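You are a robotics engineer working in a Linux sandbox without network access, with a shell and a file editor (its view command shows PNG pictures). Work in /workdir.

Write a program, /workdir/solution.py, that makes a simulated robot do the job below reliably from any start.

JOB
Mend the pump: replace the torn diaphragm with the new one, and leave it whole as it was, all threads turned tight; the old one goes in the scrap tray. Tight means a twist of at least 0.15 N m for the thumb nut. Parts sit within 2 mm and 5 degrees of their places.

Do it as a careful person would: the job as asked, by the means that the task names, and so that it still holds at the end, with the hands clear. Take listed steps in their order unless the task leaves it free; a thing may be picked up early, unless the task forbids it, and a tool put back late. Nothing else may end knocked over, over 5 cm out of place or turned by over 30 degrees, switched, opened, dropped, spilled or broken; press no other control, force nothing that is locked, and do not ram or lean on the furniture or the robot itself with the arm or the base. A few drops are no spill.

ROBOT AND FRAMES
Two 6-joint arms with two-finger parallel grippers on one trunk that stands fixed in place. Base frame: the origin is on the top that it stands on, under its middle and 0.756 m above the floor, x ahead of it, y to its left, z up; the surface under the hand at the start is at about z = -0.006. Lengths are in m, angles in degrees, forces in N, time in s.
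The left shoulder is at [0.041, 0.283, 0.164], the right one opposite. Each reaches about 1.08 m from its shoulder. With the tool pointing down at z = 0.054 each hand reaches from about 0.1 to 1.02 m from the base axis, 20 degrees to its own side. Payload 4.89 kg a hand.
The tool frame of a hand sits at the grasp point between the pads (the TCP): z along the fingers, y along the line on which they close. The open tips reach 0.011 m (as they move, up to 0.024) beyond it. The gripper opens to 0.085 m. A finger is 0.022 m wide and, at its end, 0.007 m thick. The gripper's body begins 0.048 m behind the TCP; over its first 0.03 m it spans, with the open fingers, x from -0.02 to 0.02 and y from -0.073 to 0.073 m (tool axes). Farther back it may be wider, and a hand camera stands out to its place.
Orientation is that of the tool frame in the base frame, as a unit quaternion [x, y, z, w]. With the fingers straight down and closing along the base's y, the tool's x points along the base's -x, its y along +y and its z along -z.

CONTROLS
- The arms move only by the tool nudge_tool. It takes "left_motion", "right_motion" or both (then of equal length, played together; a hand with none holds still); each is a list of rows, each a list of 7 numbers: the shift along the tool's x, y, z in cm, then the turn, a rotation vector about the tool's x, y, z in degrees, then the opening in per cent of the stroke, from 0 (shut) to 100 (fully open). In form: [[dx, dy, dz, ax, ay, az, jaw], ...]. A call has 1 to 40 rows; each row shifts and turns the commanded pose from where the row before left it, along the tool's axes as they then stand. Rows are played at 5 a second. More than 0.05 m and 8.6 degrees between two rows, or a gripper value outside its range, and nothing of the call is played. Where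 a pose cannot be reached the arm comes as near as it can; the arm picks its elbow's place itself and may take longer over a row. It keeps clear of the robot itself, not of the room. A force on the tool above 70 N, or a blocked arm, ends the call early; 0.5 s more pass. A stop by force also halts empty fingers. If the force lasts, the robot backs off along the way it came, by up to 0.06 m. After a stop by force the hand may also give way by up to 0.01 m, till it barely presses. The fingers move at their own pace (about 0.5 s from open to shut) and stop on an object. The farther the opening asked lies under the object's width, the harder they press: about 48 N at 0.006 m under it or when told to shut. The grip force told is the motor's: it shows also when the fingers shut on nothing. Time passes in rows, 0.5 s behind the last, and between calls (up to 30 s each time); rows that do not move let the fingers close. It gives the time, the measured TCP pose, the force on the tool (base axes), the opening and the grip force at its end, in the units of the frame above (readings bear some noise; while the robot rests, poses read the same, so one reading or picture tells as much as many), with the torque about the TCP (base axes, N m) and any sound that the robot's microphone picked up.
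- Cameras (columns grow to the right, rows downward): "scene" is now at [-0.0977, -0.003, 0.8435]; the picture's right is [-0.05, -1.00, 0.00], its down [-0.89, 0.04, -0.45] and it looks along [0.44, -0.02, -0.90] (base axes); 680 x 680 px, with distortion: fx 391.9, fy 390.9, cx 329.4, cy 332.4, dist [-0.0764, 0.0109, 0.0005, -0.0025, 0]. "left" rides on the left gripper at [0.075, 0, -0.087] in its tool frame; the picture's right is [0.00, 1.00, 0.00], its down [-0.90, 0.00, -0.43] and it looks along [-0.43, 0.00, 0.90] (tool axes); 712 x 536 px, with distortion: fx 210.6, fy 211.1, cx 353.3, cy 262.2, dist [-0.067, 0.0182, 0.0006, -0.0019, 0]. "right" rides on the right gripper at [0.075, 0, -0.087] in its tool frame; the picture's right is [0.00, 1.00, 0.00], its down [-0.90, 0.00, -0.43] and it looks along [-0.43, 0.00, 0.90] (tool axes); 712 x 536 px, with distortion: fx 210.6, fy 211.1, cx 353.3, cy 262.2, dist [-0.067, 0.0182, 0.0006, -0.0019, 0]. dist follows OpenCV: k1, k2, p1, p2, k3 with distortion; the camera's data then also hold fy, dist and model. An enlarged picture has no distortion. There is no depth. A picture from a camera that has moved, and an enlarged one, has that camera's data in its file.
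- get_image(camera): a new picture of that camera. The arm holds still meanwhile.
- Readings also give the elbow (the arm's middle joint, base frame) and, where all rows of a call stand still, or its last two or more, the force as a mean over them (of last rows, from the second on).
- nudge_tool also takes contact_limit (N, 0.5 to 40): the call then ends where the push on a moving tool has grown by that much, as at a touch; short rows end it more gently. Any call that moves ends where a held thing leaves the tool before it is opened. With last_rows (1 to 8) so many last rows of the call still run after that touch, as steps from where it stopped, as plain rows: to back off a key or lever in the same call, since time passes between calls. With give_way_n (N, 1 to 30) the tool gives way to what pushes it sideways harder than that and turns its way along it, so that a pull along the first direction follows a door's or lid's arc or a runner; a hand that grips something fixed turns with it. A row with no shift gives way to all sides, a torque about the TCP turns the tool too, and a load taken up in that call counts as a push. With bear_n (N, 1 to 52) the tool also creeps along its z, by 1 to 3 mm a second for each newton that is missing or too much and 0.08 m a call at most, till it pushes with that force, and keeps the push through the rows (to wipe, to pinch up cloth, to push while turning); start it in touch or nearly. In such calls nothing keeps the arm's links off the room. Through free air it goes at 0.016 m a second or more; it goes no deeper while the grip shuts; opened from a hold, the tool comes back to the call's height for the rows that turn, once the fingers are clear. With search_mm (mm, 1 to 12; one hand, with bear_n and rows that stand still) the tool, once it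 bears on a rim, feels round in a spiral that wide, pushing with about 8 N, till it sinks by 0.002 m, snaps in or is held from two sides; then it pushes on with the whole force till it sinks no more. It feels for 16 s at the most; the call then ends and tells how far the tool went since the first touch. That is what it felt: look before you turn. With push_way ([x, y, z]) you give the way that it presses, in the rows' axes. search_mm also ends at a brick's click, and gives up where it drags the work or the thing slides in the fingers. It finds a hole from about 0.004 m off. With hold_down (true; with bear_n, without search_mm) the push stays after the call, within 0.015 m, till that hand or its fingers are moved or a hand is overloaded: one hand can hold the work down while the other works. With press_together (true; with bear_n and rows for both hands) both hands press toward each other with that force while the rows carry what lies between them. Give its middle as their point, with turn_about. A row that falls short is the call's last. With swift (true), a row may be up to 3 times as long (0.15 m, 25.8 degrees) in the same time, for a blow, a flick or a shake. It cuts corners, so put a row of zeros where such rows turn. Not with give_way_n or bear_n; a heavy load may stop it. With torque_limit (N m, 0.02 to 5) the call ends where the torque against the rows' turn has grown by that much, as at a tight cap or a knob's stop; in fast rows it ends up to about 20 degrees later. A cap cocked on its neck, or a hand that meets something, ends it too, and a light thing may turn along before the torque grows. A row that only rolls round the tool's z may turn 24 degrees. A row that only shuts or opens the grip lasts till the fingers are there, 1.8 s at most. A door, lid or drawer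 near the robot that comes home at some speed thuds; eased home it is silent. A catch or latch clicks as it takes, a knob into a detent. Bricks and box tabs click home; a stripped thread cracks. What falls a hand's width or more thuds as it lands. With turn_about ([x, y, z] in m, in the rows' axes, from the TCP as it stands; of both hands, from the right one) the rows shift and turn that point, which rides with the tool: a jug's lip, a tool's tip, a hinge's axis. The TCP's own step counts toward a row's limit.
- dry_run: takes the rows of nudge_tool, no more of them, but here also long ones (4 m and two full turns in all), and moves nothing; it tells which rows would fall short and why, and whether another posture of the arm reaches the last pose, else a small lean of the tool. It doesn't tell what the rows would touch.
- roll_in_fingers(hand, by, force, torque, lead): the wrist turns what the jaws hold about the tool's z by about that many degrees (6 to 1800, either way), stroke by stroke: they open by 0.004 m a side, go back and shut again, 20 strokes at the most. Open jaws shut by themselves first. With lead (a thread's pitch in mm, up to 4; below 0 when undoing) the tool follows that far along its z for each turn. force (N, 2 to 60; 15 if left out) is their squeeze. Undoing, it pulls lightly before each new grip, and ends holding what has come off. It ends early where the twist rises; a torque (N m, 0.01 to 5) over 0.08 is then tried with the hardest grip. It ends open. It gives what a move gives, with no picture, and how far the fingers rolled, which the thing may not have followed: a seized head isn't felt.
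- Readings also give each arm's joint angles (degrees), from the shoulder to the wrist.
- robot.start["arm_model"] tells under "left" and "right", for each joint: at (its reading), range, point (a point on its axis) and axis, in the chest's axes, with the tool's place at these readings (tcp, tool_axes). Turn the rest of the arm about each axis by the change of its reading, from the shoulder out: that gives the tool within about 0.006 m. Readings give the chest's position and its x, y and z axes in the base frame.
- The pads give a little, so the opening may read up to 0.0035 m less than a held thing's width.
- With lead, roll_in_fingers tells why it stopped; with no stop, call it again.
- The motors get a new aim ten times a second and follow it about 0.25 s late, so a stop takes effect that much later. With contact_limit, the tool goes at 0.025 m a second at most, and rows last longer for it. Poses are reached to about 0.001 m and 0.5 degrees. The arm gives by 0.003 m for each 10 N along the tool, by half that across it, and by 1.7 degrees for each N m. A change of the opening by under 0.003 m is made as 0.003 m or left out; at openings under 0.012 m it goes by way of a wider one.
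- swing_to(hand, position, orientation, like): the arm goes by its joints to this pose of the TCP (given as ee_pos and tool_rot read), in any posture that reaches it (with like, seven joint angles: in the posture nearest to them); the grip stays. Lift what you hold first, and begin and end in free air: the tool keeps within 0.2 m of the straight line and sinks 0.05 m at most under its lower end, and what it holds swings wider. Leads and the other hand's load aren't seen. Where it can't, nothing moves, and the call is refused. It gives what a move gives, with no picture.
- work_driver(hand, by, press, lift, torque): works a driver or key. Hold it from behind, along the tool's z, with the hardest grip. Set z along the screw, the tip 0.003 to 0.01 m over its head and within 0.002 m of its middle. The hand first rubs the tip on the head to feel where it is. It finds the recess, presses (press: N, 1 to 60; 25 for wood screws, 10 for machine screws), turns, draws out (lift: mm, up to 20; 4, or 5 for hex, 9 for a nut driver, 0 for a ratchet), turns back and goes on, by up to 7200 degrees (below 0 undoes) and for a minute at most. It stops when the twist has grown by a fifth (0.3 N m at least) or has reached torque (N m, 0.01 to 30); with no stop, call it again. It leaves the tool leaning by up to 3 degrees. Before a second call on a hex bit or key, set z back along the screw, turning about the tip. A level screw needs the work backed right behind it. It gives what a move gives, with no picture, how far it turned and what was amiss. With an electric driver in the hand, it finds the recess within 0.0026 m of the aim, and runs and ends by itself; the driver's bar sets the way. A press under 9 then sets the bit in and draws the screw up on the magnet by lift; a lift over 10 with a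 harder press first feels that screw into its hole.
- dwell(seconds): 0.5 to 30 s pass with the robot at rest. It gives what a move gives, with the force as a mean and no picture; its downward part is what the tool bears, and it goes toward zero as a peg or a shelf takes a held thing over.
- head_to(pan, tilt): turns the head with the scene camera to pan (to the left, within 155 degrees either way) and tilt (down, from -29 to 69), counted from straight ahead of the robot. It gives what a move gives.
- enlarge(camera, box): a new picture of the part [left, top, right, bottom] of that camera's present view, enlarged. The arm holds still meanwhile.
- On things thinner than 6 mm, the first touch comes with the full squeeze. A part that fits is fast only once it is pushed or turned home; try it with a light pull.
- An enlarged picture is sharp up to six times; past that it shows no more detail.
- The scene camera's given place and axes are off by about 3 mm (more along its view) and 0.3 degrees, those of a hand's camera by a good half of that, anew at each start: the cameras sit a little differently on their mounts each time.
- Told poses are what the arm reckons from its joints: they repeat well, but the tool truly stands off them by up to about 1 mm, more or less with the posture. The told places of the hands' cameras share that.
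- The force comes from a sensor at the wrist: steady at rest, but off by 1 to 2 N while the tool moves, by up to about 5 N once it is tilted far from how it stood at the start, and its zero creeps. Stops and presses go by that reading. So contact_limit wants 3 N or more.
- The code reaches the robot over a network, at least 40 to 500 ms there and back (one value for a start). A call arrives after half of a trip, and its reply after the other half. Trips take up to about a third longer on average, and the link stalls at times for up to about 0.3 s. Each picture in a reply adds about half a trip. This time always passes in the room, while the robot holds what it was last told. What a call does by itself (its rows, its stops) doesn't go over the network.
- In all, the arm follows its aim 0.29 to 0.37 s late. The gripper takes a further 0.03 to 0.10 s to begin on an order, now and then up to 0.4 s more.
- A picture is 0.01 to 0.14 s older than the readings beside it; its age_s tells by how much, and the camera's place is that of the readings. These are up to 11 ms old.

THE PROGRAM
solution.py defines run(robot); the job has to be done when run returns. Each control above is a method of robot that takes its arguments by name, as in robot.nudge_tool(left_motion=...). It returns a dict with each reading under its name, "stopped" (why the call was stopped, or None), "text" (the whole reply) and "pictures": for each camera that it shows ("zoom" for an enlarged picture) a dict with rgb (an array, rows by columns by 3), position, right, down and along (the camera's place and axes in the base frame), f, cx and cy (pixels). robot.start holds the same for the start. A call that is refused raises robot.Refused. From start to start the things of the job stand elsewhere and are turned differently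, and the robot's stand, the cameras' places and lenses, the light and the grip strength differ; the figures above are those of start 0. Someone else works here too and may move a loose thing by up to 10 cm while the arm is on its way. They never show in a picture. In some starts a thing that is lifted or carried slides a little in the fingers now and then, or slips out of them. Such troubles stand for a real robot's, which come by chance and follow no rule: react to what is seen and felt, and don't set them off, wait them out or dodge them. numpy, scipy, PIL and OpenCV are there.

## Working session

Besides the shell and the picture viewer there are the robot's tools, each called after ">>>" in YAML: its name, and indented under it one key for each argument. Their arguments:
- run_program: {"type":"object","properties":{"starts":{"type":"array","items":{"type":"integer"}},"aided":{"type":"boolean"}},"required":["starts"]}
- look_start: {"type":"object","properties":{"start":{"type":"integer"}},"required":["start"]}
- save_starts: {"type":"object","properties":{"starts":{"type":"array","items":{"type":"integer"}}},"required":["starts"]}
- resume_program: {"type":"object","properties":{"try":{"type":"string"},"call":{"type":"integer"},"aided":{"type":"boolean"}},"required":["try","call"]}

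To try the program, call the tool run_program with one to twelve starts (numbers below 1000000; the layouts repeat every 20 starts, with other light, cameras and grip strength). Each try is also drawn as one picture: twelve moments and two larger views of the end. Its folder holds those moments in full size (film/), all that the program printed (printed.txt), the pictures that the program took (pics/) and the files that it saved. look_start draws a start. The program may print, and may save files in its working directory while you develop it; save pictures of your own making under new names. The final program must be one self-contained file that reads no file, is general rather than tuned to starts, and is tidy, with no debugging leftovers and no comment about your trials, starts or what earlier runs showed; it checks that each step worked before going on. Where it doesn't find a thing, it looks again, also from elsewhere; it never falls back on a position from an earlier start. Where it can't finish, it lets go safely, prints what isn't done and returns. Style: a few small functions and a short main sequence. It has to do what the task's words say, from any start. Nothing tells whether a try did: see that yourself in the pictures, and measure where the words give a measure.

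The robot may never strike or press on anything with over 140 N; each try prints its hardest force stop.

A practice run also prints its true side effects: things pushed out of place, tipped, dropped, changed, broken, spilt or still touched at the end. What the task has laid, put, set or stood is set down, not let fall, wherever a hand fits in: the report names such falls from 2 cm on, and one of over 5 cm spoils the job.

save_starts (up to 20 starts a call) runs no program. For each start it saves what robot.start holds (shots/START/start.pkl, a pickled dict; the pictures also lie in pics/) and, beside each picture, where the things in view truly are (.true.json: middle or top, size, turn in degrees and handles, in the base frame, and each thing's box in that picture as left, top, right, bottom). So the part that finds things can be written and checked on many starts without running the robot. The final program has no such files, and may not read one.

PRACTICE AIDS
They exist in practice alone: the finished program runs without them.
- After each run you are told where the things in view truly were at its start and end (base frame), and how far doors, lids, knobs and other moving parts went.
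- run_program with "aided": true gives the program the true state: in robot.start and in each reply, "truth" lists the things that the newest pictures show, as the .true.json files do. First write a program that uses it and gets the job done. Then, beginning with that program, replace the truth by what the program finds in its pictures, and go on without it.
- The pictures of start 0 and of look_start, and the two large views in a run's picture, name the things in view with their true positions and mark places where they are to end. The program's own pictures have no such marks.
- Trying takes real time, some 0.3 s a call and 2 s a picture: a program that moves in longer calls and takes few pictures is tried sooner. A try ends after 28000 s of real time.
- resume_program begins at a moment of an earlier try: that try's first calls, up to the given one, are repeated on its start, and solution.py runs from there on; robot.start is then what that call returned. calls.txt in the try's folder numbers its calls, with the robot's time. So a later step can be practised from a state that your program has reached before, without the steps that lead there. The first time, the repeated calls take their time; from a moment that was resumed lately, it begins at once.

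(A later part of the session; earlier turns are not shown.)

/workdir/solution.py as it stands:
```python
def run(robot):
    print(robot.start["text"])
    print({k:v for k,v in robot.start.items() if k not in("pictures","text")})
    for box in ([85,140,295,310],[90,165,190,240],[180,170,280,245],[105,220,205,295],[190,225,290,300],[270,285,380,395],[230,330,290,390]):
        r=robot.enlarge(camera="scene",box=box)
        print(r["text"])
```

View /workdir/runs/002_start0/pics/001_zoom.png

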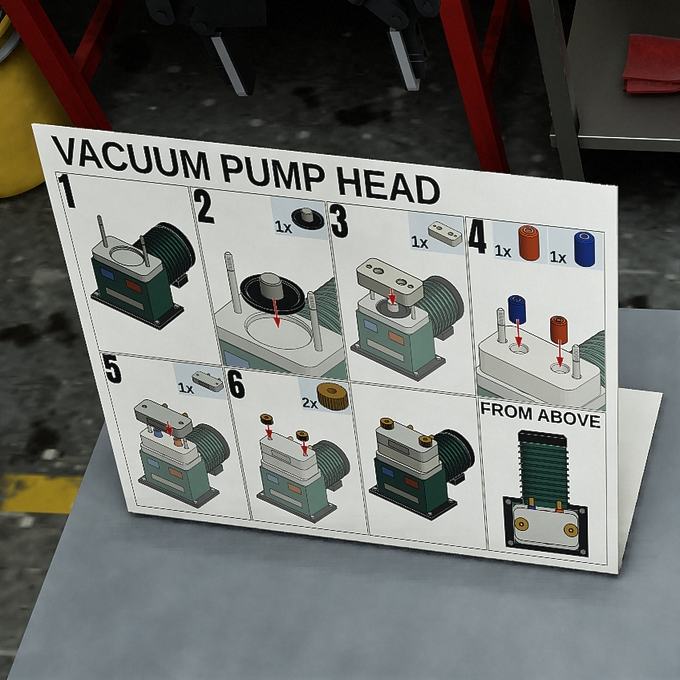

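View /workdir/runs/002_start0/pics/002_zoom.png

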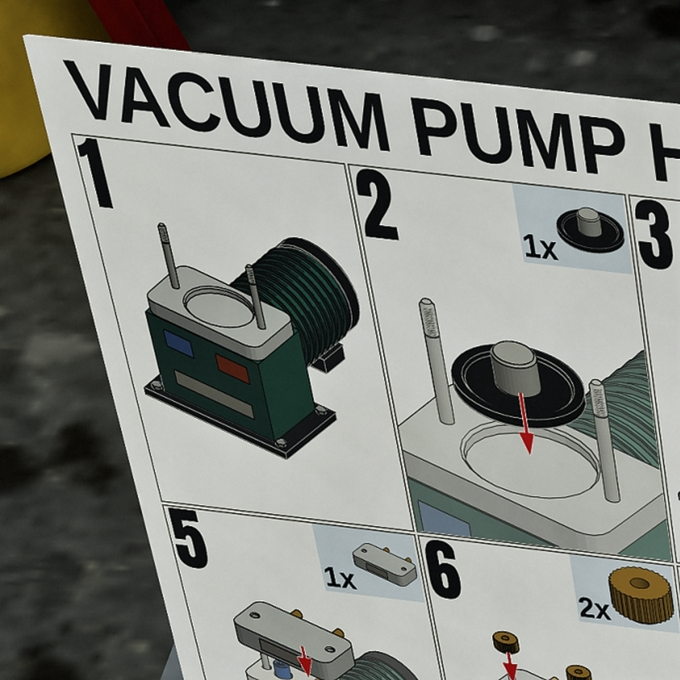

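View /workdir/runs/002_start0/pics/003_zoom.png

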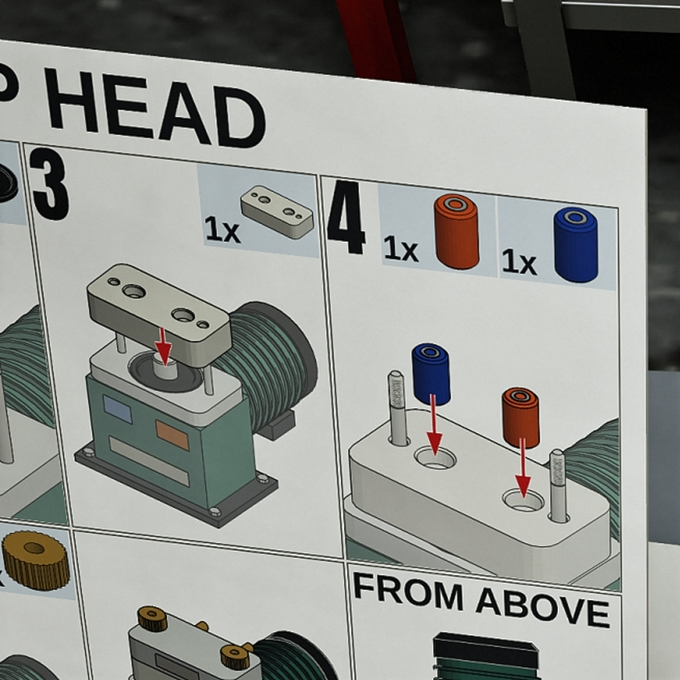

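View /workdir/runs/002_start0/pics/004_zoom.png

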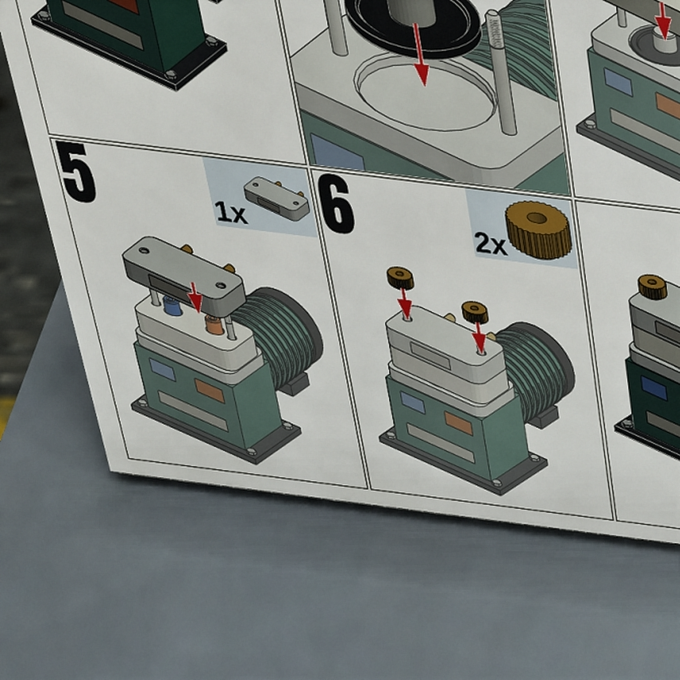

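View /workdir/runs/002_start0/pics/005_zoom.png

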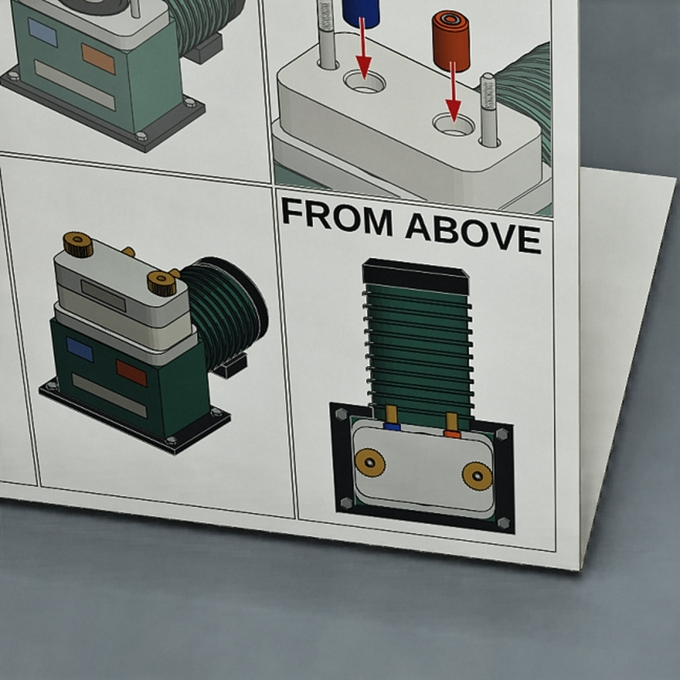

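View /workdir/runs/002_start0/pics/006_zoom.png

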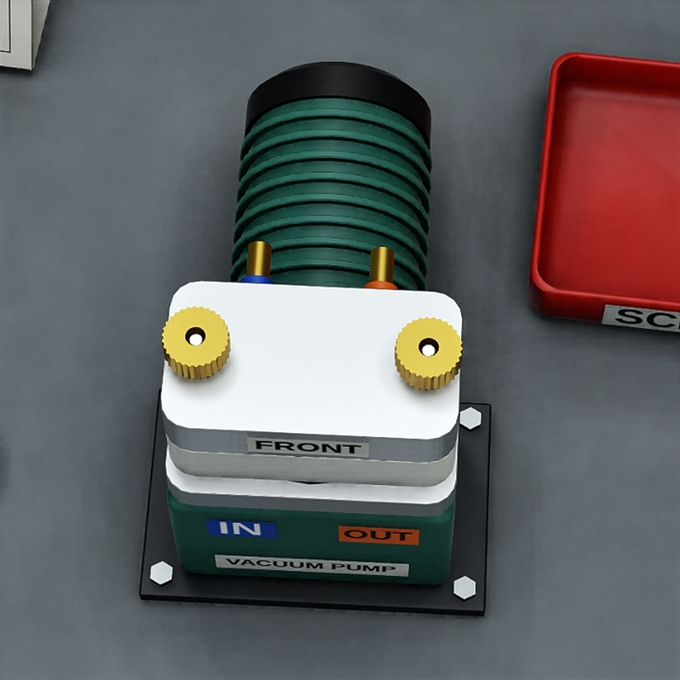

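View /workdir/runs/002_start0/pics/007_zoom.png

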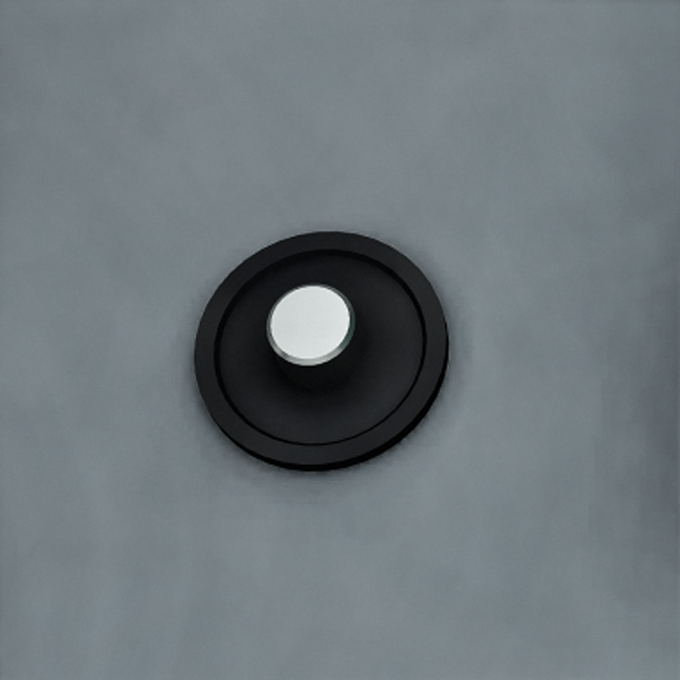

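```bash
cd /workdir && cat > /tmp/a.py <<'EOF'
import json,pickle,numpy as np
from PIL import Image
ims=[]
for s in range(20):
    d=pickle.load(open(f'shots/{s}/start.pkl','rb'))
    T={}
    for c in('scene','left','right'):
        for t in json.load(open(f'shots/{s}/pics/000_{c}.true.json'))['things']:
            T[(t['name'],tuple(t.get('centre',t.get('top'))))]=t
    print(s,d['left_ee_pos'],d['right_ee_pos'],d['head pan, tilt'],d['pictures']['scene']['position'],d['chest position'])
    for k,t in T.items():
        if t['name']!='scrap': print('    ',t['name'],k[1],t['size'],t['yaw'],t.get('foot_top_z'))
    ims.append(np.array(Image.fromarray(d['pictures']['scene']['rgb']).crop((80,130,600,520))))
for k in range(2):
    sub=ims[k*10:k*10+10]+[ims[0]*0]*2
    Image.fromarray(np.vstack([np.hstack(sub[i*3:i*3+3]) for i in range(4)])).save(f'/tmp/m{k}.png')
EOF
python3 /tmp/a.py
```

```text
0 [0.5158, 0.2215, 0.4004] [0.5308, -0.1812, 0.3315] [-2.8, 63.6] [-0.0977 -0.003   0.8435] [-0.0, -0.0, 0.164]
     new diaphragm (0.256, 0.145, 0.002) [0.052, 0.052, 0.018] 3.0 [-0.006, 0.011]
     valve plate (0.236, -0.002, 0.093) [0.098, 0.054, 0.022] -96.0 [0.082, 0.104]
     head cover (0.245, -0.003, 0.114) [0.098, 0.073, 0.02] -96.0 [0.104, 0.124]
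     thumb nut (0.239, 0.035, 0.13) [0.022, 0.022, 0.013] -96.0 [0.124, 0.137]
     thumb nut (0.232, -0.04, 0.13) [0.022, 0.022, 0.013] -96.0 [0.124, 0.137]
     leaflet (0.565, 0.295, 0.126) [0.42, 0.193, 0.265] -101.0 [-0.006, 0.259]
     scrap tray (0.352, -0.16, 0.006) [0.13, 0.11, 0.025] -100.0 [-0.006, 0.019]
1 [0.5605, 0.0198, 0.3586] [0.3989, -0.5036, 0.3975] [-28.3, 57.5] [-0.0989 -0.033   0.8505] [0.0, 0.0001, 0.1638]
     new diaphragm (0.222, 0.043, 0.001) [0.052, 0.052, 0.018] -175.0 [-0.008, 0.01]
     valve plate (0.251, -0.108, 0.091) [0.098, 0.054, 0.022] -94.0 [0.08, 0.102]
     head cover (0.26, -0.108, 0.112) [0.098, 0.073, 0.02] -94.0 [0.102, 0.122]
     thumb nut (0.254, -0.07, 0.129) [0.022, 0.022, 0.013] -94.0 [0.122, 0.135]
     thumb nut (0.248, -0.145, 0.129) [0.022, 0.022, 0.013] -94.0 [0.122, 0.135]
     leaflet (0.446, 0.216, 0.125) [0.42, 0.193, 0.265] -88.0 [-0.008, 0.258]
     scrap tray (0.322, -0.368, 0.005) [0.13, 0.11, 0.025] -119.0 [-0.008, 0.017]
2 [0.5478, 0.1208, 0.3211] [0.5091, -0.2351, 0.4053] [-3.5, 68.8] [-0.1041 -0.0034  0.8382] [-0.0001, -0.0001, 0.164]
     new diaphragm (0.359, 0.085, 0.008) [0.052, 0.052, 0.018] 107.0 [-0.001, 0.017]
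     valve plate (0.256, -0.019, 0.098) [0.098, 0.054, 0.022] -88.0 [0.087, 0.109]
     head cover (0.266, -0.019, 0.119) [0.098, 0.073, 0.02] -88.0 [0.109, 0.129]
     thumb nut (0.255, 0.019, 0.136) [0.022, 0.022, 0.013] -88.0 [0.129, 0.142]
     thumb nut (0.257, -0.057, 0.136) [0.022, 0.022, 0.013] -88.0 [0.129, 0.142]
     leaflet (0.573, 0.278, 0.132) [0.42, 0.193, 0.265] -79.0 [-0.001, 0.265]
3 [0.5307, 0.3532, 0.4075] [0.5556, -0.0733, 0.3782] [11.0, 68.8] [-0.1051  0.0107  0.8382] [0.0002, 0.0001, 0.1639]
     new diaphragm (0.097, 0.135, 0.0) [0.052, 0.052, 0.018] -78.0 [-0.009, 0.009]
     valve plate (0.219, 0.062, 0.09) [0.098, 0.054, 0.022] -86.0 [0.079, 0.101]
     head cover (0.229, 0.062, 0.111) [0.098, 0.073, 0.02] -86.0 [0.101, 0.121]
     thumb nut (0.216, 0.1, 0.128) [0.022, 0.022, 0.013] -86.0 [0.121, 0.134]
     thumb nut (0.222, 0.024, 0.128) [0.022, 0.022, 0.013] -86.0 [0.121, 0.134]
     leaflet (0.426, 0.42, 0.124) [0.42, 0.193, 0.265] -85.0 [-0.009, 0.256]
4 [0.5124, 0.2306, 0.3618] [0.5742, -0.2321, 0.3508] [-7.8, 64.0] [-0.0986 -0.0084  0.8431] [0.0002, -0.0001, 0.164]
     new diaphragm (0.368, 0.155, 0.004) [0.052, 0.052, 0.018] 153.0 [-0.005, 0.013]
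     valve plate (0.223, 0.03, 0.094) [0.098, 0.054, 0.022] -96.0 [0.083, 0.105]
     head cover (0.233, 0.029, 0.115) [0.098, 0.073, 0.02] -96.0 [0.105, 0.125]
     thumb nut (0.227, 0.068, 0.132) [0.022, 0.022, 0.013] -96.0 [0.125, 0.138]
     thumb nut (0.219, -0.008, 0.132) [0.022, 0.022, 0.013] -96.0 [0.125, 0.138]
     leaflet (0.579, 0.188, 0.128) [0.42, 0.193, 0.265] -101.0 [-0.005, 0.261]
     scrap tray (0.323, -0.151, 0.008) [0.13, 0.11, 0.025] -58.0 [-0.005, 0.02]
5 [0.5842, 0.2132, 0.3219] [0.544, -0.344, 0.3539] [-21.9, 68.8] [-0.1082 -0.0209  0.8382] [-0.0002, 0.0002, 0.1639]
     new diaphragm (0.228, 0.121, 0.008) [0.052, 0.052, 0.018] 128.0 [-0.001, 0.017]
     valve plate (0.158, -0.002, 0.098) [0.098, 0.054, 0.022] -93.0 [0.087, 0.109]
     head cover (0.168, -0.003, 0.119) [0.098, 0.073, 0.02] -93.0 [0.109, 0.129]
     thumb nut (0.16, 0.036, 0.136) [0.022, 0.022, 0.013] -93.0 [0.129, 0.142]
     thumb nut (0.156, -0.04, 0.136) [0.022, 0.022, 0.013] -93.0 [0.129, 0.142]
     leaflet (0.476, 0.171, 0.132) [0.42, 0.193, 0.265] -79.0 [-0.001, 0.264]
6 [0.5768, 0.2061, 0.3525] [0.5836, -0.3007, 0.327] [-9.1, 56.2] [-0.0901 -0.0112  0.8521] [-0.0001, 0.0001, 0.1641]
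     new diaphragm (0.278, 0.201, 0.004) [0.052, 0.052, 0.018] -82.0 [-0.005, 0.013]
     valve plate (0.224, 0.016, 0.094) [0.098, 0.054, 0.022] -97.0 [0.083, 0.105]
     head cover (0.234, 0.015, 0.115) [0.098, 0.073, 0.02] -97.0 [0.105, 0.125]
     thumb nut (0.229, 0.054, 0.132) [0.022, 0.022, 0.013] -97.0 [0.125, 0.138]
     thumb nut (0.22, -0.022, 0.132) [0.022, 0.022, 0.013] -97.0 [0.125, 0.138]
     leaflet (0.501, 0.322, 0.128) [0.42, 0.193, 0.265] -82.0 [-0.005, 0.26]
     scrap tray (0.35, -0.218, 0.008) [0.13, 0.11, 0.025] -129.0 [-0.005, 0.02]
7 [0.4724, 0.3024, 0.3553] [0.5557, -0.0762, 0.3234] [6.3, 50.2] [-0.0836  0.0084  0.8598] [0.0, 0.0001, 0.1639]
     new diaphragm (0.482, 0.122, -0.001) [0.052, 0.052, 0.018] -139.0 [-0.009, 0.008]
     valve plate (0.242, 0.093, 0.09) [0.098, 0.054, 0.022] -93.0 [0.079, 0.101]
     head cover (0.252, 0.093, 0.111) [0.098, 0.073, 0.02] -93.0 [0.101, 0.121]
     thumb nut (0.245, 0.131, 0.127) [0.022, 0.022, 0.013] -93.0 [0.121, 0.134]
     thumb nut (0.24, 0.055, 0.127) [0.022, 0.022, 0.013] -93.0 [0.121, 0.134]
     leaflet (0.573, 0.398, 0.123) [0.42, 0.193, 0.265] -89.0 [-0.009, 0.256]
     scrap tray (0.393, -0.128, 0.003) [0.13, 0.11, 0.025] -110.0 [-0.009, 0.016]
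8 [0.4848, 0.3436, 0.3572] [0.4603, -0.1156, 0.3898] [-14.7, 65.6] [-0.102  -0.0152  0.8414] [-0.0, 0.0, 0.164]
     new diaphragm (0.272, 0.167, 0.002) [0.052, 0.052, 0.018] 108.0 [-0.007, 0.011]
     valve plate (0.182, 0.069, 0.092) [0.098, 0.054, 0.022] -88.0 [0.081, 0.103]
     head cover (0.191, 0.07, 0.113) [0.098, 0.073, 0.02] -88.0 [0.103, 0.123]
     thumb nut (0.181, 0.107, 0.13) [0.022, 0.022, 0.013] -88.0 [0.123, 0.136]
     thumb nut (0.183, 0.031, 0.13) [0.022, 0.022, 0.013] -88.0 [0.123, 0.136]
     leaflet (0.47, 0.365, 0.126) [0.42, 0.193, 0.265] -75.0 [-0.007, 0.259]
     scrap tray (0.375, -0.153, 0.006) [0.13, 0.11, 0.025] -77.0 [-0.007, 0.018]
9 [0.4586, 0.3233, 0.3614] [0.4654, -0.095, 0.3848] [11.4, 68.8] [-0.1052  0.0111  0.8382] [-0.0001, -0.0001, 0.1641]
     new diaphragm (0.156, 0.108, 0.004) [0.052, 0.052, 0.018] -13.0 [-0.005, 0.013]
     valve plate (0.263, 0.076, 0.094) [0.098, 0.054, 0.022] -93.0 [0.083, 0.105]
     head cover (0.272, 0.075, 0.115) [0.098, 0.073, 0.02] -93.0 [0.105, 0.125]
     thumb nut (0.265, 0.114, 0.132) [0.022, 0.022, 0.013] -93.0 [0.125, 0.138]
     thumb nut (0.261, 0.038, 0.132) [0.022, 0.022, 0.013] -93.0 [0.125, 0.138]
     leaflet (0.56, 0.217, 0.128) [0.42, 0.193, 0.265] -101.0 [-0.005, 0.261]
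     scrap tray (0.25, -0.124, 0.008) [0.13, 0.11, 0.025] -175.0 [-0.005, 0.02]
10 [0.554, 0.2941, 0.3639] [0.5553, -0.0803, 0.3733] [0.7, 67.1] [-1.020e-01  7.000e-04  8.398e-01] [0.0, 0.0, 0.1639]
     new diaphragm (0.077, 0.079, 0.008) [0.052, 0.052, 0.018] -45.0 [-0.001, 0.016]
     valve plate (0.199, 0.052, 0.098) [0.098, 0.054, 0.022] -84.0 [0.087, 0.109]
     head cover (0.209, 0.053, 0.119) [0.098, 0.073, 0.02] -84.0 [0.109, 0.129]
     thumb nut (0.195, 0.089, 0.135) [0.022, 0.022, 0.013] -84.0 [0.129, 0.142]
     thumb nut (0.203, 0.014, 0.135) [0.022, 0.022, 0.013] -84.0 [0.129, 0.142]
     leaflet (0.408, 0.406, 0.132) [0.42, 0.193, 0.265] -100.0 [-0.001, 0.264]
     scrap tray (0.36, -0.084, 0.011) [0.13, 0.11, 0.025] -82.0 [-0.001, 0.024]
11 [0.5745, 0.3003, 0.3175] [0.4554, -0.133, 0.3959] [-18.2, 68.8] [-0.106  -0.0177  0.8358] [0.0001, -0.0001, 0.1641]
     new diaphragm (0.122, 0.092, 0.001) [0.052, 0.052, 0.018] 0.0 [-0.008, 0.01]
     valve plate (0.226, 0.074, 0.091) [0.098, 0.054, 0.022] -87.0 [0.08, 0.102]
     head cover (0.235, 0.074, 0.112) [0.098, 0.073, 0.02] -87.0 [0.102, 0.122]
     thumb nut (0.224, 0.112, 0.129) [0.022, 0.022, 0.013] -87.0 [0.122, 0.135]
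     thumb nut (0.228, 0.036, 0.129) [0.022, 0.022, 0.013] -87.0 [0.122, 0.135]
     leaflet (0.434, 0.411, 0.125) [0.42, 0.193, 0.265] -89.0 [-0.008, 0.258]
12 [0.5212, 0.2072, 0.3304] [0.5082, -0.2376, 0.3906] [-20.2, 68.8] [-0.1075 -0.0193  0.8382] [-0.0, -0.0001, 0.164]
     new diaphragm (0.132, 0.143, 0.008) [0.052, 0.052, 0.018] 120.0 [-0.001, 0.016]
     valve plate (0.189, 0.002, 0.098) [0.098, 0.054, 0.022] -92.0 [0.087, 0.109]
     head cover (0.198, 0.001, 0.119) [0.098, 0.073, 0.02] -92.0 [0.109, 0.129]
     thumb nut (0.19, 0.04, 0.135) [0.022, 0.022, 0.013] -92.0 [0.129, 0.142]
     thumb nut (0.187, -0.036, 0.135) [0.022, 0.022, 0.013] -92.0 [0.129, 0.142]
     leaflet (0.436, 0.144, 0.131) [0.42, 0.193, 0.265] -82.0 [-0.001, 0.264]
13 [0.5448, 0.1334, 0.3559] [0.4723, -0.3032, 0.3907] [-4.0, 61.0] [-0.0946 -0.0046  0.8464] [0.0, -0.0, 0.1639]
     new diaphragm (0.293, 0.207, 0.008) [0.052, 0.052, 0.018] -70.0 [-0.001, 0.016]
     valve plate (0.269, -0.027, 0.098) [0.098, 0.054, 0.022] -95.0 [0.087, 0.109]
     head cover (0.279, -0.028, 0.119) [0.098, 0.073, 0.02] -95.0 [0.109, 0.129]
     thumb nut (0.272, 0.011, 0.135) [0.022, 0.022, 0.013] -95.0 [0.129, 0.142]
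     thumb nut (0.266, -0.065, 0.135) [0.022, 0.022, 0.013] -95.0 [0.129, 0.142]
     leaflet (0.585, 0.165, 0.132) [0.42, 0.193, 0.265] -107.0 [-0.001, 0.264]
     scrap tray (0.396, -0.213, 0.011) [0.13, 0.11, 0.025] -111.0 [-0.001, 0.024]
14 [0.5427, 0.1416, 0.3325] [0.5129, -0.2821, 0.3323] [-25.8, 68.8] [-0.1096 -0.0244  0.8382] [0.0, -0.0002, 0.1638]
     new diaphragm (0.159, -0.105, 0.002) [0.052, 0.052, 0.018] 59.0 [-0.007, 0.011]
     valve plate (0.18, 0.024, 0.092) [0.098, 0.054, 0.022] -89.0 [0.081, 0.103]
     head cover (0.189, 0.024, 0.113) [0.098, 0.073, 0.02] -89.0 [0.103, 0.123]
     thumb nut (0.179, 0.062, 0.13) [0.022, 0.022, 0.013] -89.0 [0.123, 0.136]
     thumb nut (0.181, -0.014, 0.13) [0.022, 0.022, 0.013] -89.0 [0.123, 0.136]
     leaflet (0.384, 0.374, 0.126) [0.42, 0.193, 0.265] -106.0 [-0.007, 0.258]
     scrap tray (0.322, -0.126, 0.006) [0.13, 0.11, 0.025] -56.0 [-0.007, 0.018]
15 [0.4988, 0.2555, 0.3659] [0.5269, -0.1918, 0.3226] [-13.6, 58.5] [-0.0936 -0.0161  0.8494] [-0.0001, 0.0, 0.164]
     new diaphragm (0.121, 0.058, 0.008) [0.052, 0.052, 0.018] 142.0 [-0.001, 0.017]
     valve plate (0.242, 0.037, 0.098) [0.098, 0.054, 0.022] -90.0 [0.087, 0.109]
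     head cover (0.252, 0.037, 0.119) [0.098, 0.073, 0.02] -90.0 [0.109, 0.129]
     thumb nut (0.243, 0.075, 0.136) [0.022, 0.022, 0.013] -90.0 [0.129, 0.142]
     thumb nut (0.242, -0.001, 0.136) [0.022, 0.022, 0.013] -90.0 [0.129, 0.142]
     leaflet (0.5, 0.343, 0.132) [0.42, 0.193, 0.265] -103.0 [-0.001, 0.265]
     scrap tray (0.353, -0.181, 0.012) [0.13, 0.11, 0.025] -88.0 [-0.001, 0.024]
16 [0.4536, 0.3304, 0.4022] [0.4648, -0.0938, 0.383] [-5.4, 62.7] [-0.0969 -0.0061  0.8445] [0.0001, 0.0, 0.1639]
     new diaphragm (0.337, 0.174, 0.006) [0.052, 0.052, 0.018] -88.0 [-0.003, 0.015]
     valve plate (0.238, 0.085, 0.096) [0.098, 0.054, 0.022] -88.0 [0.085, 0.107]
     head cover (0.248, 0.085, 0.117) [0.098, 0.073, 0.02] -88.0 [0.107, 0.127]
     thumb nut (0.237, 0.123, 0.134) [0.022, 0.022, 0.013] -88.0 [0.127, 0.14]
     thumb nut (0.24, 0.047, 0.134) [0.022, 0.022, 0.013] -88.0 [0.127, 0.14]
     leaflet (0.559, 0.333, 0.13) [0.42, 0.193, 0.265] -81.0 [-0.003, 0.263]
     scrap tray (0.404, -0.101, 0.01) [0.13, 0.11, 0.025] -101.0 [-0.003, 0.022]
17 [0.4636, 0.3157, 0.3317] [0.4636, -0.1023, 0.4098] [8.3, 68.0] [-0.1036  0.0081  0.8389] [-0.0, -0.0001, 0.164]
     new diaphragm (0.126, 0.258, 0.009) [0.052, 0.052, 0.018] 110.0 [0.0, 0.017]
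     valve plate (0.233, 0.034, 0.099) [0.098, 0.054, 0.022] -87.0 [0.088, 0.11]
     head cover (0.242, 0.035, 0.12) [0.098, 0.073, 0.02] -87.0 [0.11, 0.13]
     thumb nut (0.231, 0.072, 0.136) [0.022, 0.022, 0.013] -87.0 [0.13, 0.143]
     thumb nut (0.235, -0.004, 0.136) [0.022, 0.022, 0.013] -87.0 [0.13, 0.143]
     leaflet (0.428, 0.366, 0.132) [0.42, 0.193, 0.265] -79.0 [0.0, 0.265]
18 [0.4902, 0.2722, 0.3302] [0.4711, -0.062, 0.3985] [-1.2, 61.6] [-0.0952 -0.0014  0.8458] [-0.0, -0.0, 0.164]
     new diaphragm (0.245, 0.252, 0.006) [0.052, 0.052, 0.018] 48.0 [-0.002, 0.015]
     valve plate (0.181, 0.033, 0.097) [0.098, 0.054, 0.022] -90.0 [0.086, 0.108]
     head cover (0.19, 0.033, 0.118) [0.098, 0.073, 0.02] -90.0 [0.108, 0.128]
     thumb nut (0.181, 0.071, 0.134) [0.022, 0.022, 0.013] -90.0 [0.128, 0.141]
     thumb nut (0.18, -0.005, 0.134) [0.022, 0.022, 0.013] -90.0 [0.128, 0.141]
     leaflet (0.467, 0.318, 0.13) [0.42, 0.193, 0.265] -79.0 [-0.002, 0.263]
     scrap tray (0.315, -0.118, 0.01) [0.13, 0.11, 0.025] -119.0 [-0.002, 0.023]
19 [0.5309, 0.2798, 0.3442] [0.4629, -0.1069, 0.3915] [15.5, 68.8] [-0.1061  0.015   0.8382] [-0.0001, 0.0002, 0.1639]
     new diaphragm (0.262, 0.229, 0.005) [0.052, 0.052, 0.018] -177.0 [-0.003, 0.014]
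     valve plate (0.254, 0.042, 0.096) [0.098, 0.054, 0.022] -91.0 [0.085, 0.107]
     head cover (0.263, 0.042, 0.117) [0.098, 0.073, 0.02] -91.0 [0.107, 0.127]
     thumb nut (0.254, 0.08, 0.133) [0.022, 0.022, 0.013] -91.0 [0.127, 0.14]
     thumb nut (0.253, 0.004, 0.133) [0.022, 0.022, 0.013] -91.0 [0.127, 0.14]
     leaflet (0.566, 0.375, 0.129) [0.42, 0.193, 0.265] -100.0 [-0.003, 0.262]
     scrap tray (0.313, -0.114, 0.009) [0.13, 0.11, 0.025] -80.0 [-0.003, 0.022]
```

View /tmp/m0.png

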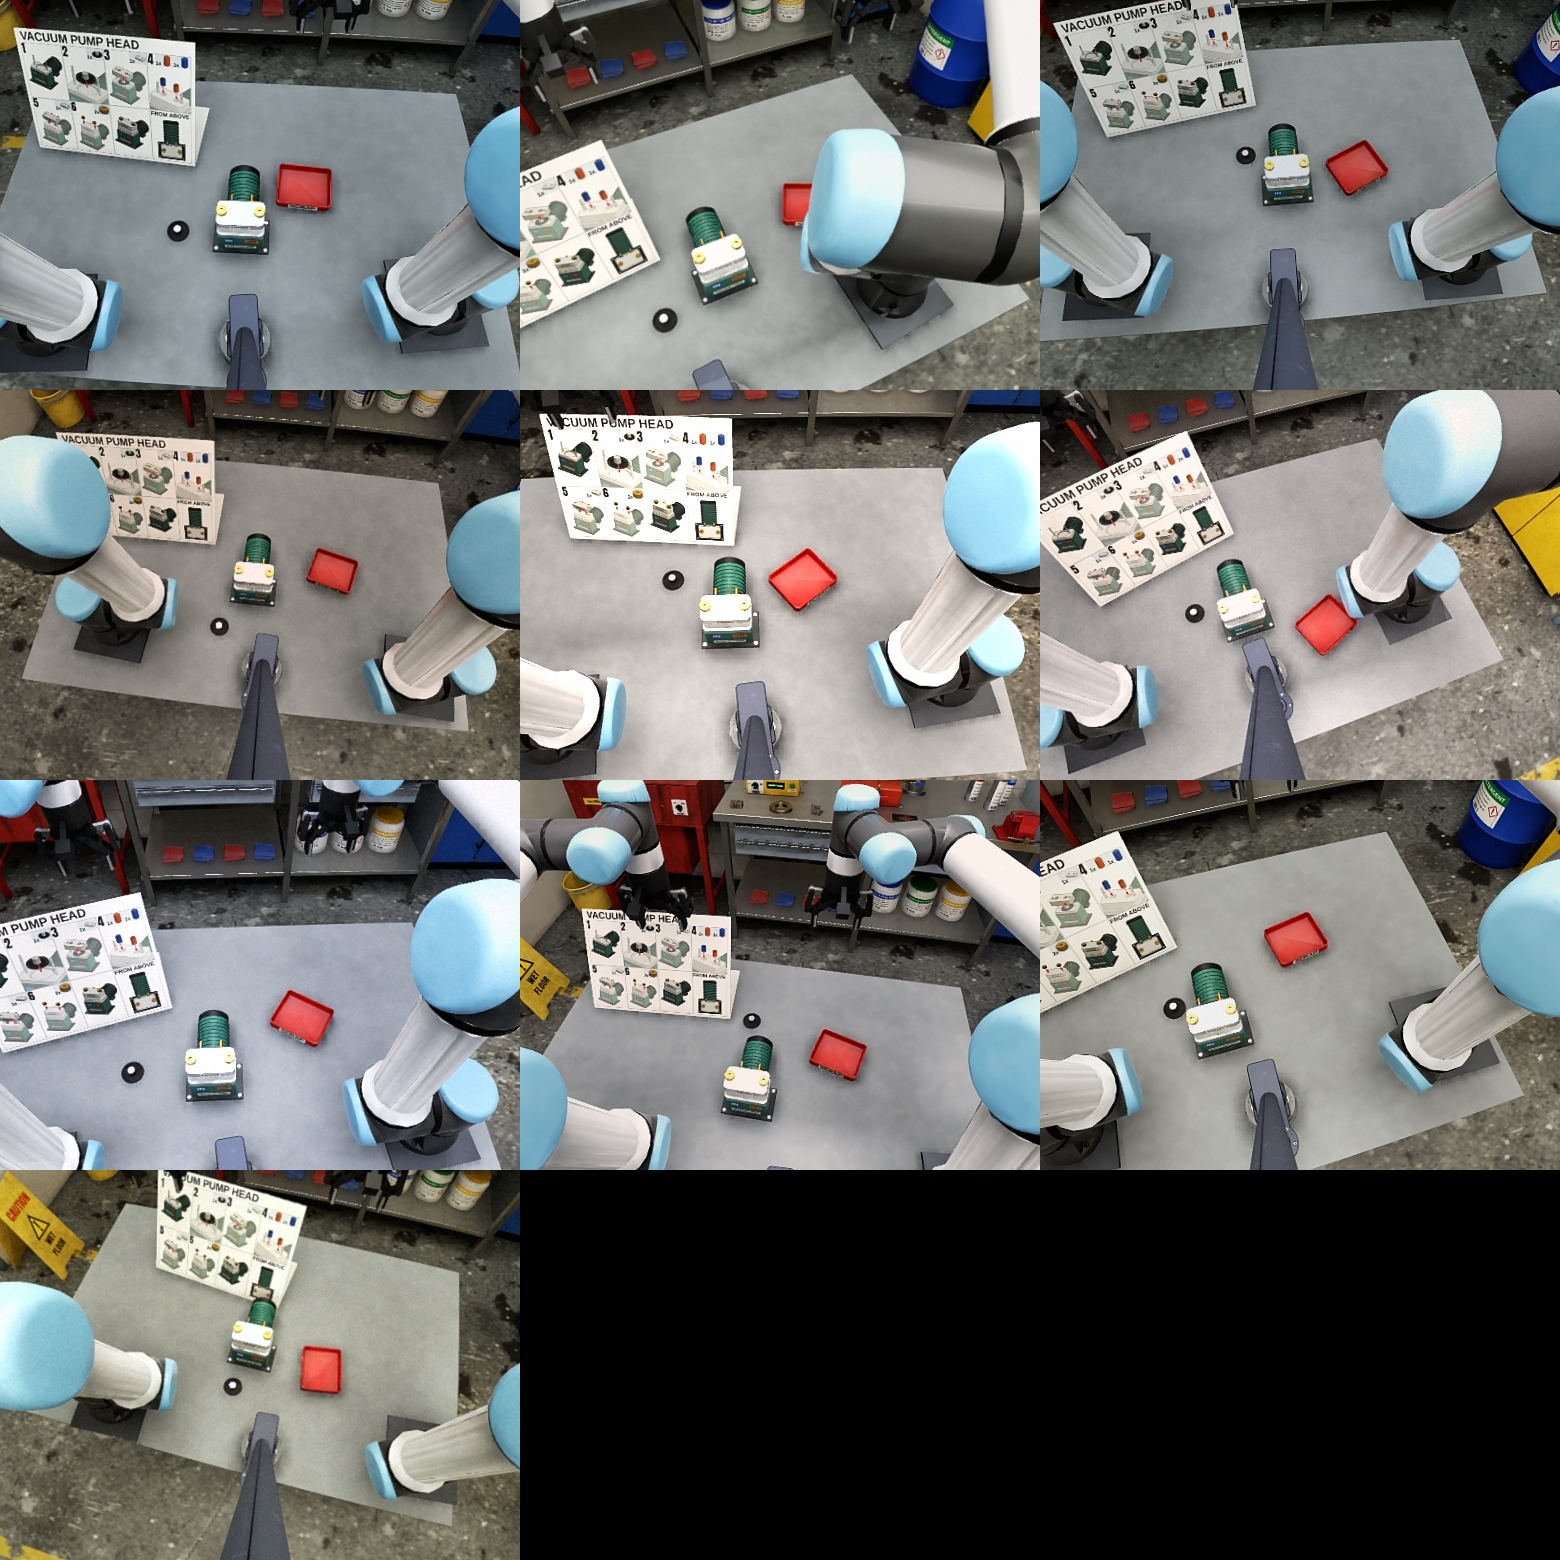

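View /tmp/m1.png

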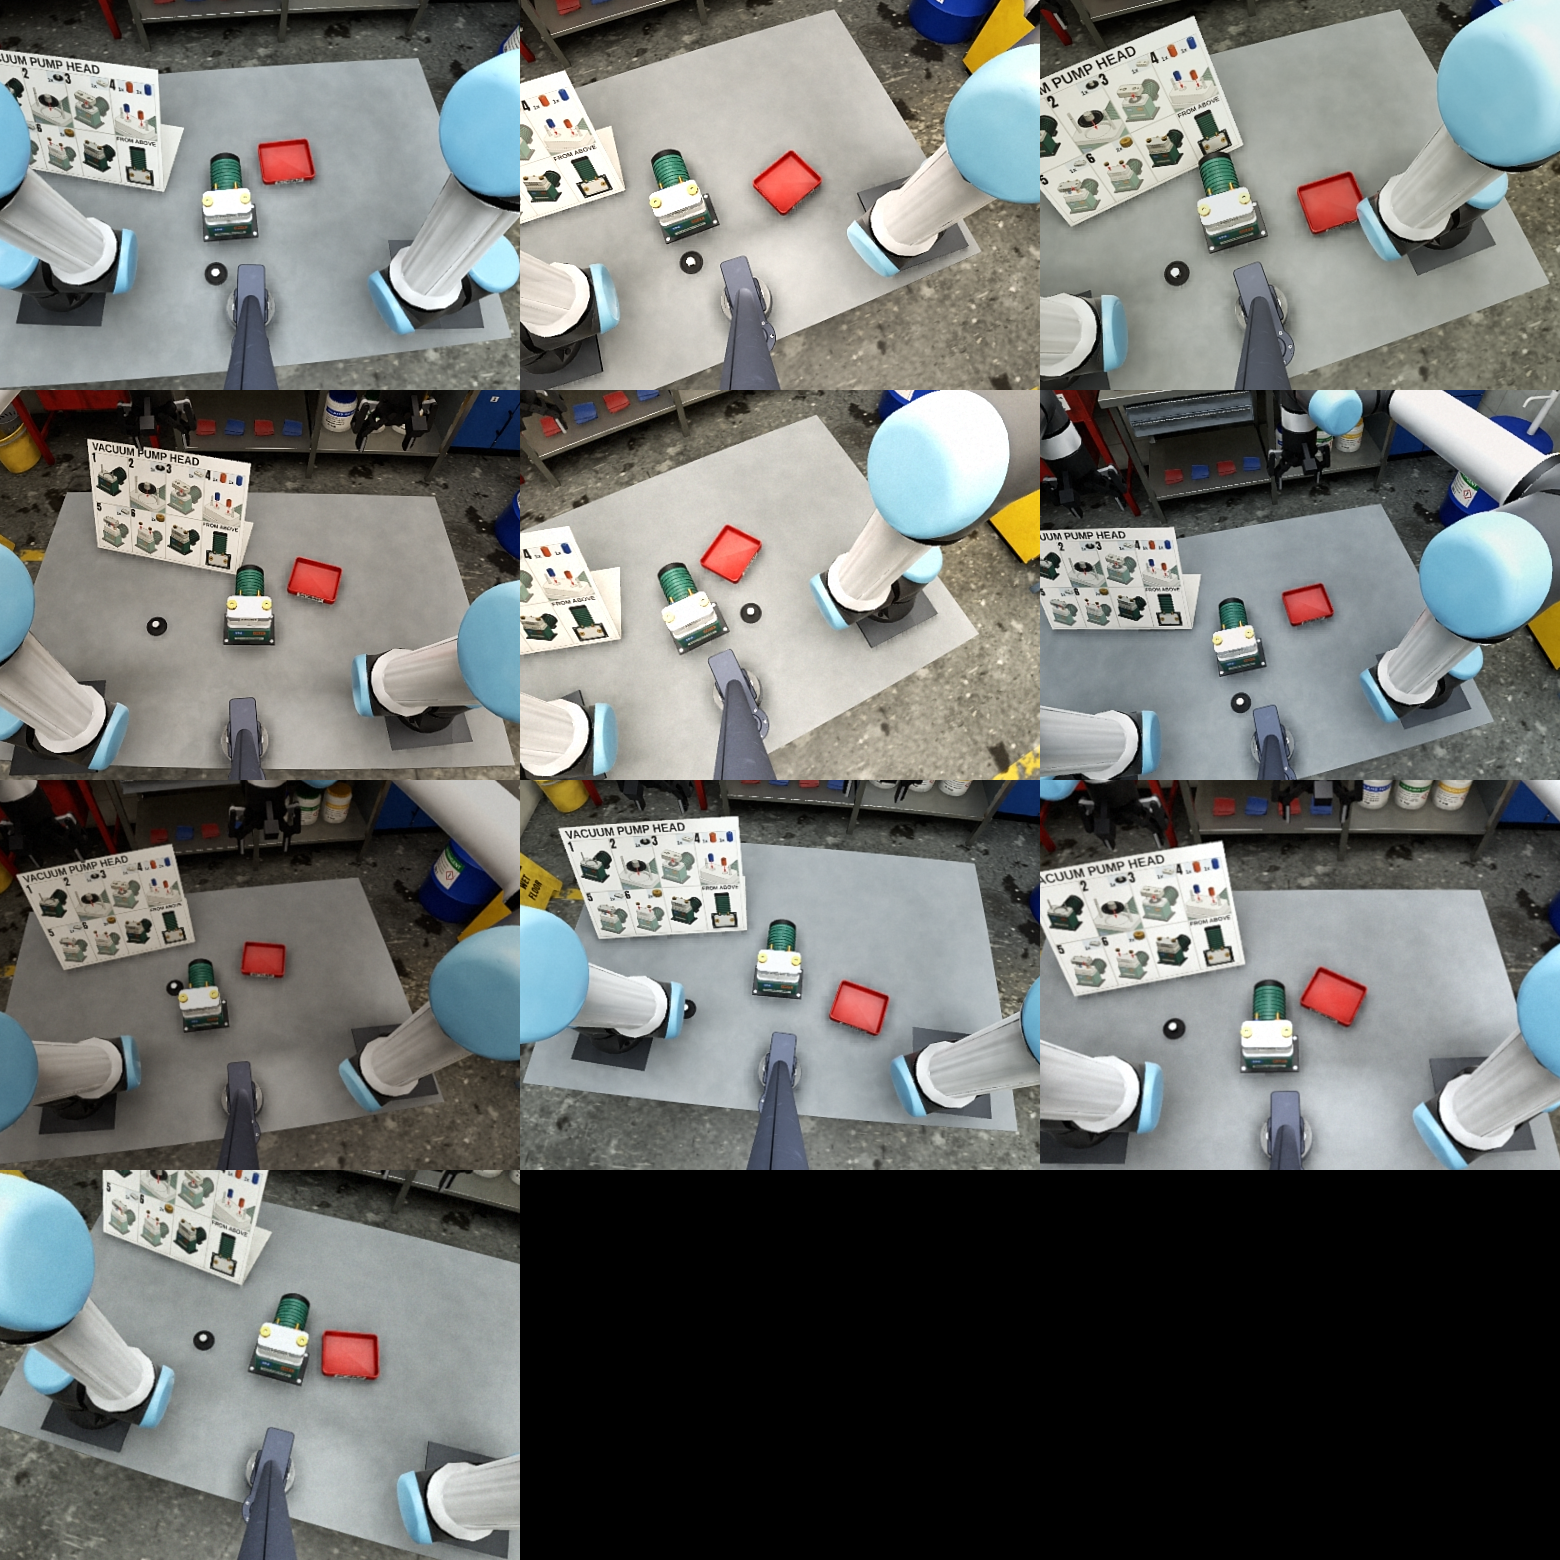

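View /workdir/runs/002_start0/film.png

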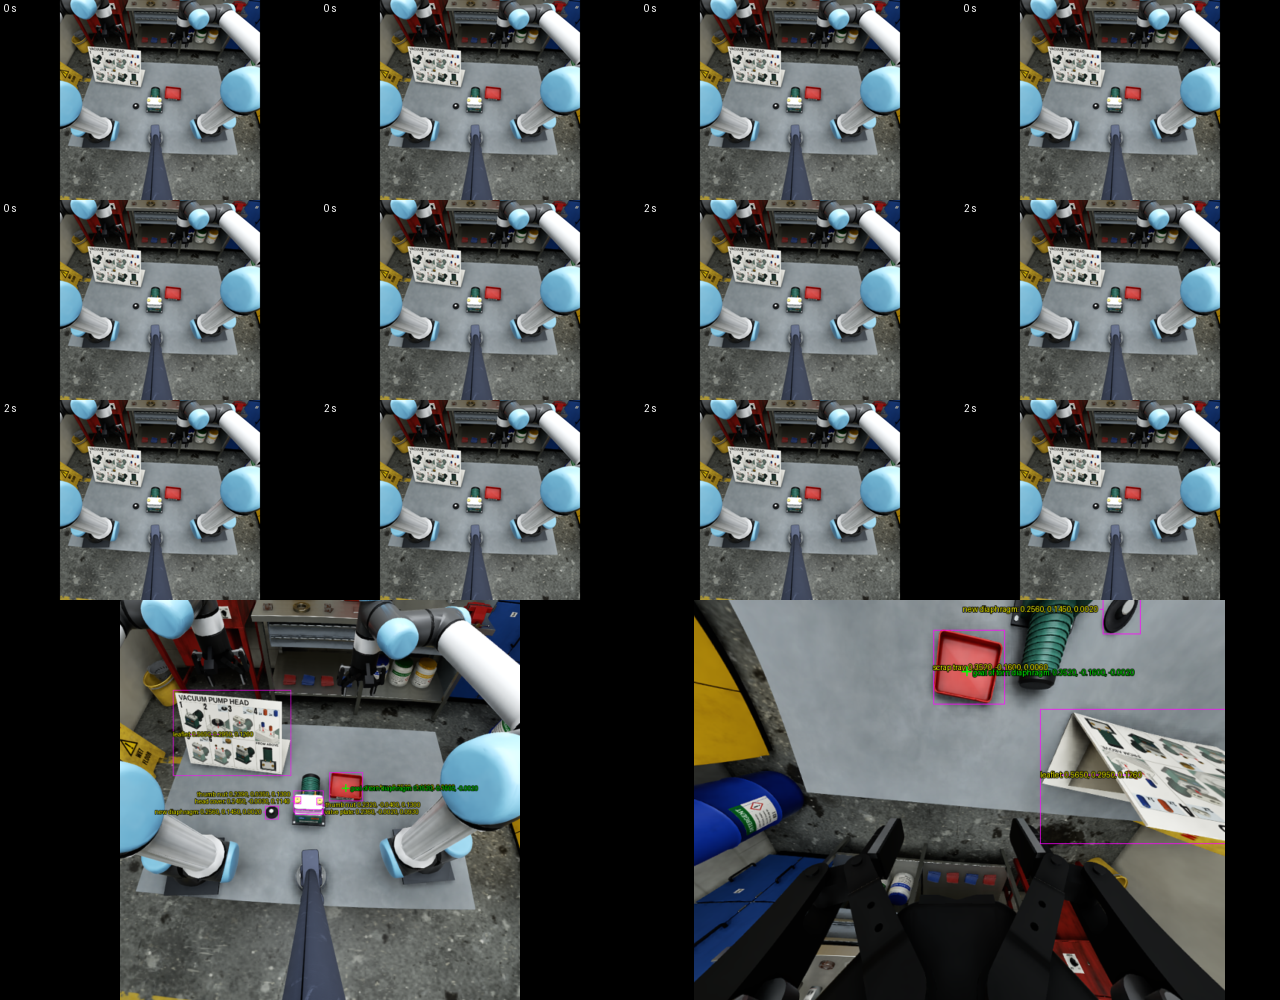

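```bash
mkdir -p /workdir/dev && cd /workdir && cat > dev/lib0.py <<'EOF'
import numpy as np, cv2, pickle
from scipy.spatial.transform import Rotation as Rot
np.set_printoptions(precision=4, suppress=True, linewidth=160)

def down(yaw):
    return Rot.from_euler("z", yaw, degrees=True) * Rot.from_quat([0, 1, 0, 0])

class Arm:
    def __init__(self, robot, side):
        self.robot, self.side = robot, side
        self.take(robot.start)
        self.jaw = self.gap / 0.085 * 100 if robot.start[side+"_grip_force"]<5 else 0
        self.jaw=min(self.jaw,100)
    def take(self, r):
        s = self.side
        self.r = r
        self.pos = np.array(r[s + "_ee_pos"]); self.rot = Rot.from_quat(r[s + "_tool_rot"])
        self.force = np.array(r[s + "_ft_force"]); self.torque = np.array(r[s + "_ft_torque"])
        self.gap = r[s + "_finger_gap"]
        return r
    def show(self, tag=""):
        e=(self.rot*down(0).inv()).as_euler("xyz",degrees=True)
        extra={k:v for k,v in self.r.items() if not k.startswith(("left_","right_","chest","head","pictures","text","truth","t","stopped","arm_model"))}
        print(tag, self.side, "t", self.r["t"], self.pos, e.round(2), "F", self.force, "T", self.torque, "gap", self.gap, self.r[self.side+"_grip_force"], self.r["stopped"], extra or "")
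    def rows(self, pos, rot, step=0.04, turn=8.0, p0=None, r0=None):
        p0 = self.pos if p0 is None else p0
        r0 = self.rot if r0 is None else r0
        rv = (r0.inv() * rot).as_rotvec()
        d = np.asarray(pos) - p0
        n = int(max(1, np.ceil(np.linalg.norm(d) / step), np.ceil(np.degrees(np.linalg.norm(rv)) / turn)))
        out = []
        for i in range(n):
            ri = r0 * Rot.from_rotvec(rv * i / n)
            out.append([*map(float, ri.inv().apply(d / n) * 100), *map(float, np.degrees(rv / n)), float(self.jaw)])
        return out
    def play(self, rows, **kw):
        for i in range(0, len(rows), 40):
            r = self.take(self.robot.nudge_tool(**{self.side + "_motion": rows[i:i + 40]}, **kw))
        return r
    def go(self, pos, rot=None, step=0.04, **kw):
        return self.play(self.rows(pos, self.rot if rot is None else rot, step), **kw)
    def grip(self, width, n=2):
        self.jaw = float(np.clip(width / 0.085 * 100, 0, 100))
        return self.play([[0, 0, 0, 0, 0, 0, self.jaw]] * n)
    def pic(self):
        r=self.robot.get_image(camera=self.side)
        return r
def truth(r,name):
    return [t for t in r["truth"] if t["name"]==name]
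EOF
cat > dev/e1.py <<'EOF'
def run(robot):
    R=Arm(robot,"right"); L=Arm(robot,"left")
    nuts=[np.array(t["centre"]) for t in truth(robot.start,"thumb nut")]
    c=(nuts[0]+nuts[1])/2
    r=R.go(c+[0,0,0.1],down(84)); print(r["text"]); print(r.keys(), r["pictures"].keys()); R.show()
    r=R.go(c+[0,0,0.1],down(84)); R.show()
    r=R.go(c+[0,0,0.1],down(84)); R.show()
    r=R.pic(); print(r["text"],r.keys())
    R.go(c+[0,0,0.04],down(84)); R.show()
    R.pic()
    r=robot.enlarge(camera="right",box=[253,130,453,330]); print({k:v for k,v in r["pictures"]["zoom"].items() if k!="rgb"}, r["pictures"]["zoom"]["rgb"].shape)
    robot.get_image(camera="scene")
    # side view from the left hand
    rot=Rot.from_euler("x",-50,degrees=True)*down(-90)
    L.go([0.25,0.25,0.35],down(-90)); L.show()
    L.go([0.23,0.17,0.13],rot); L.show()
    L.pic()
    R.grip(0.04); R.go(nuts[1]+[0,0,0.04],down(84)); R.pic()
    R.go(nuts[1]+[0,0,0.01],down(84),step=0.003,contact_limit=4); R.show("touch"); print(R.r["text"])
    L.pic(); R.pic()
EOF
cat dev/lib0.py dev/e1.py > solution.py
```

```text
(no output)
```

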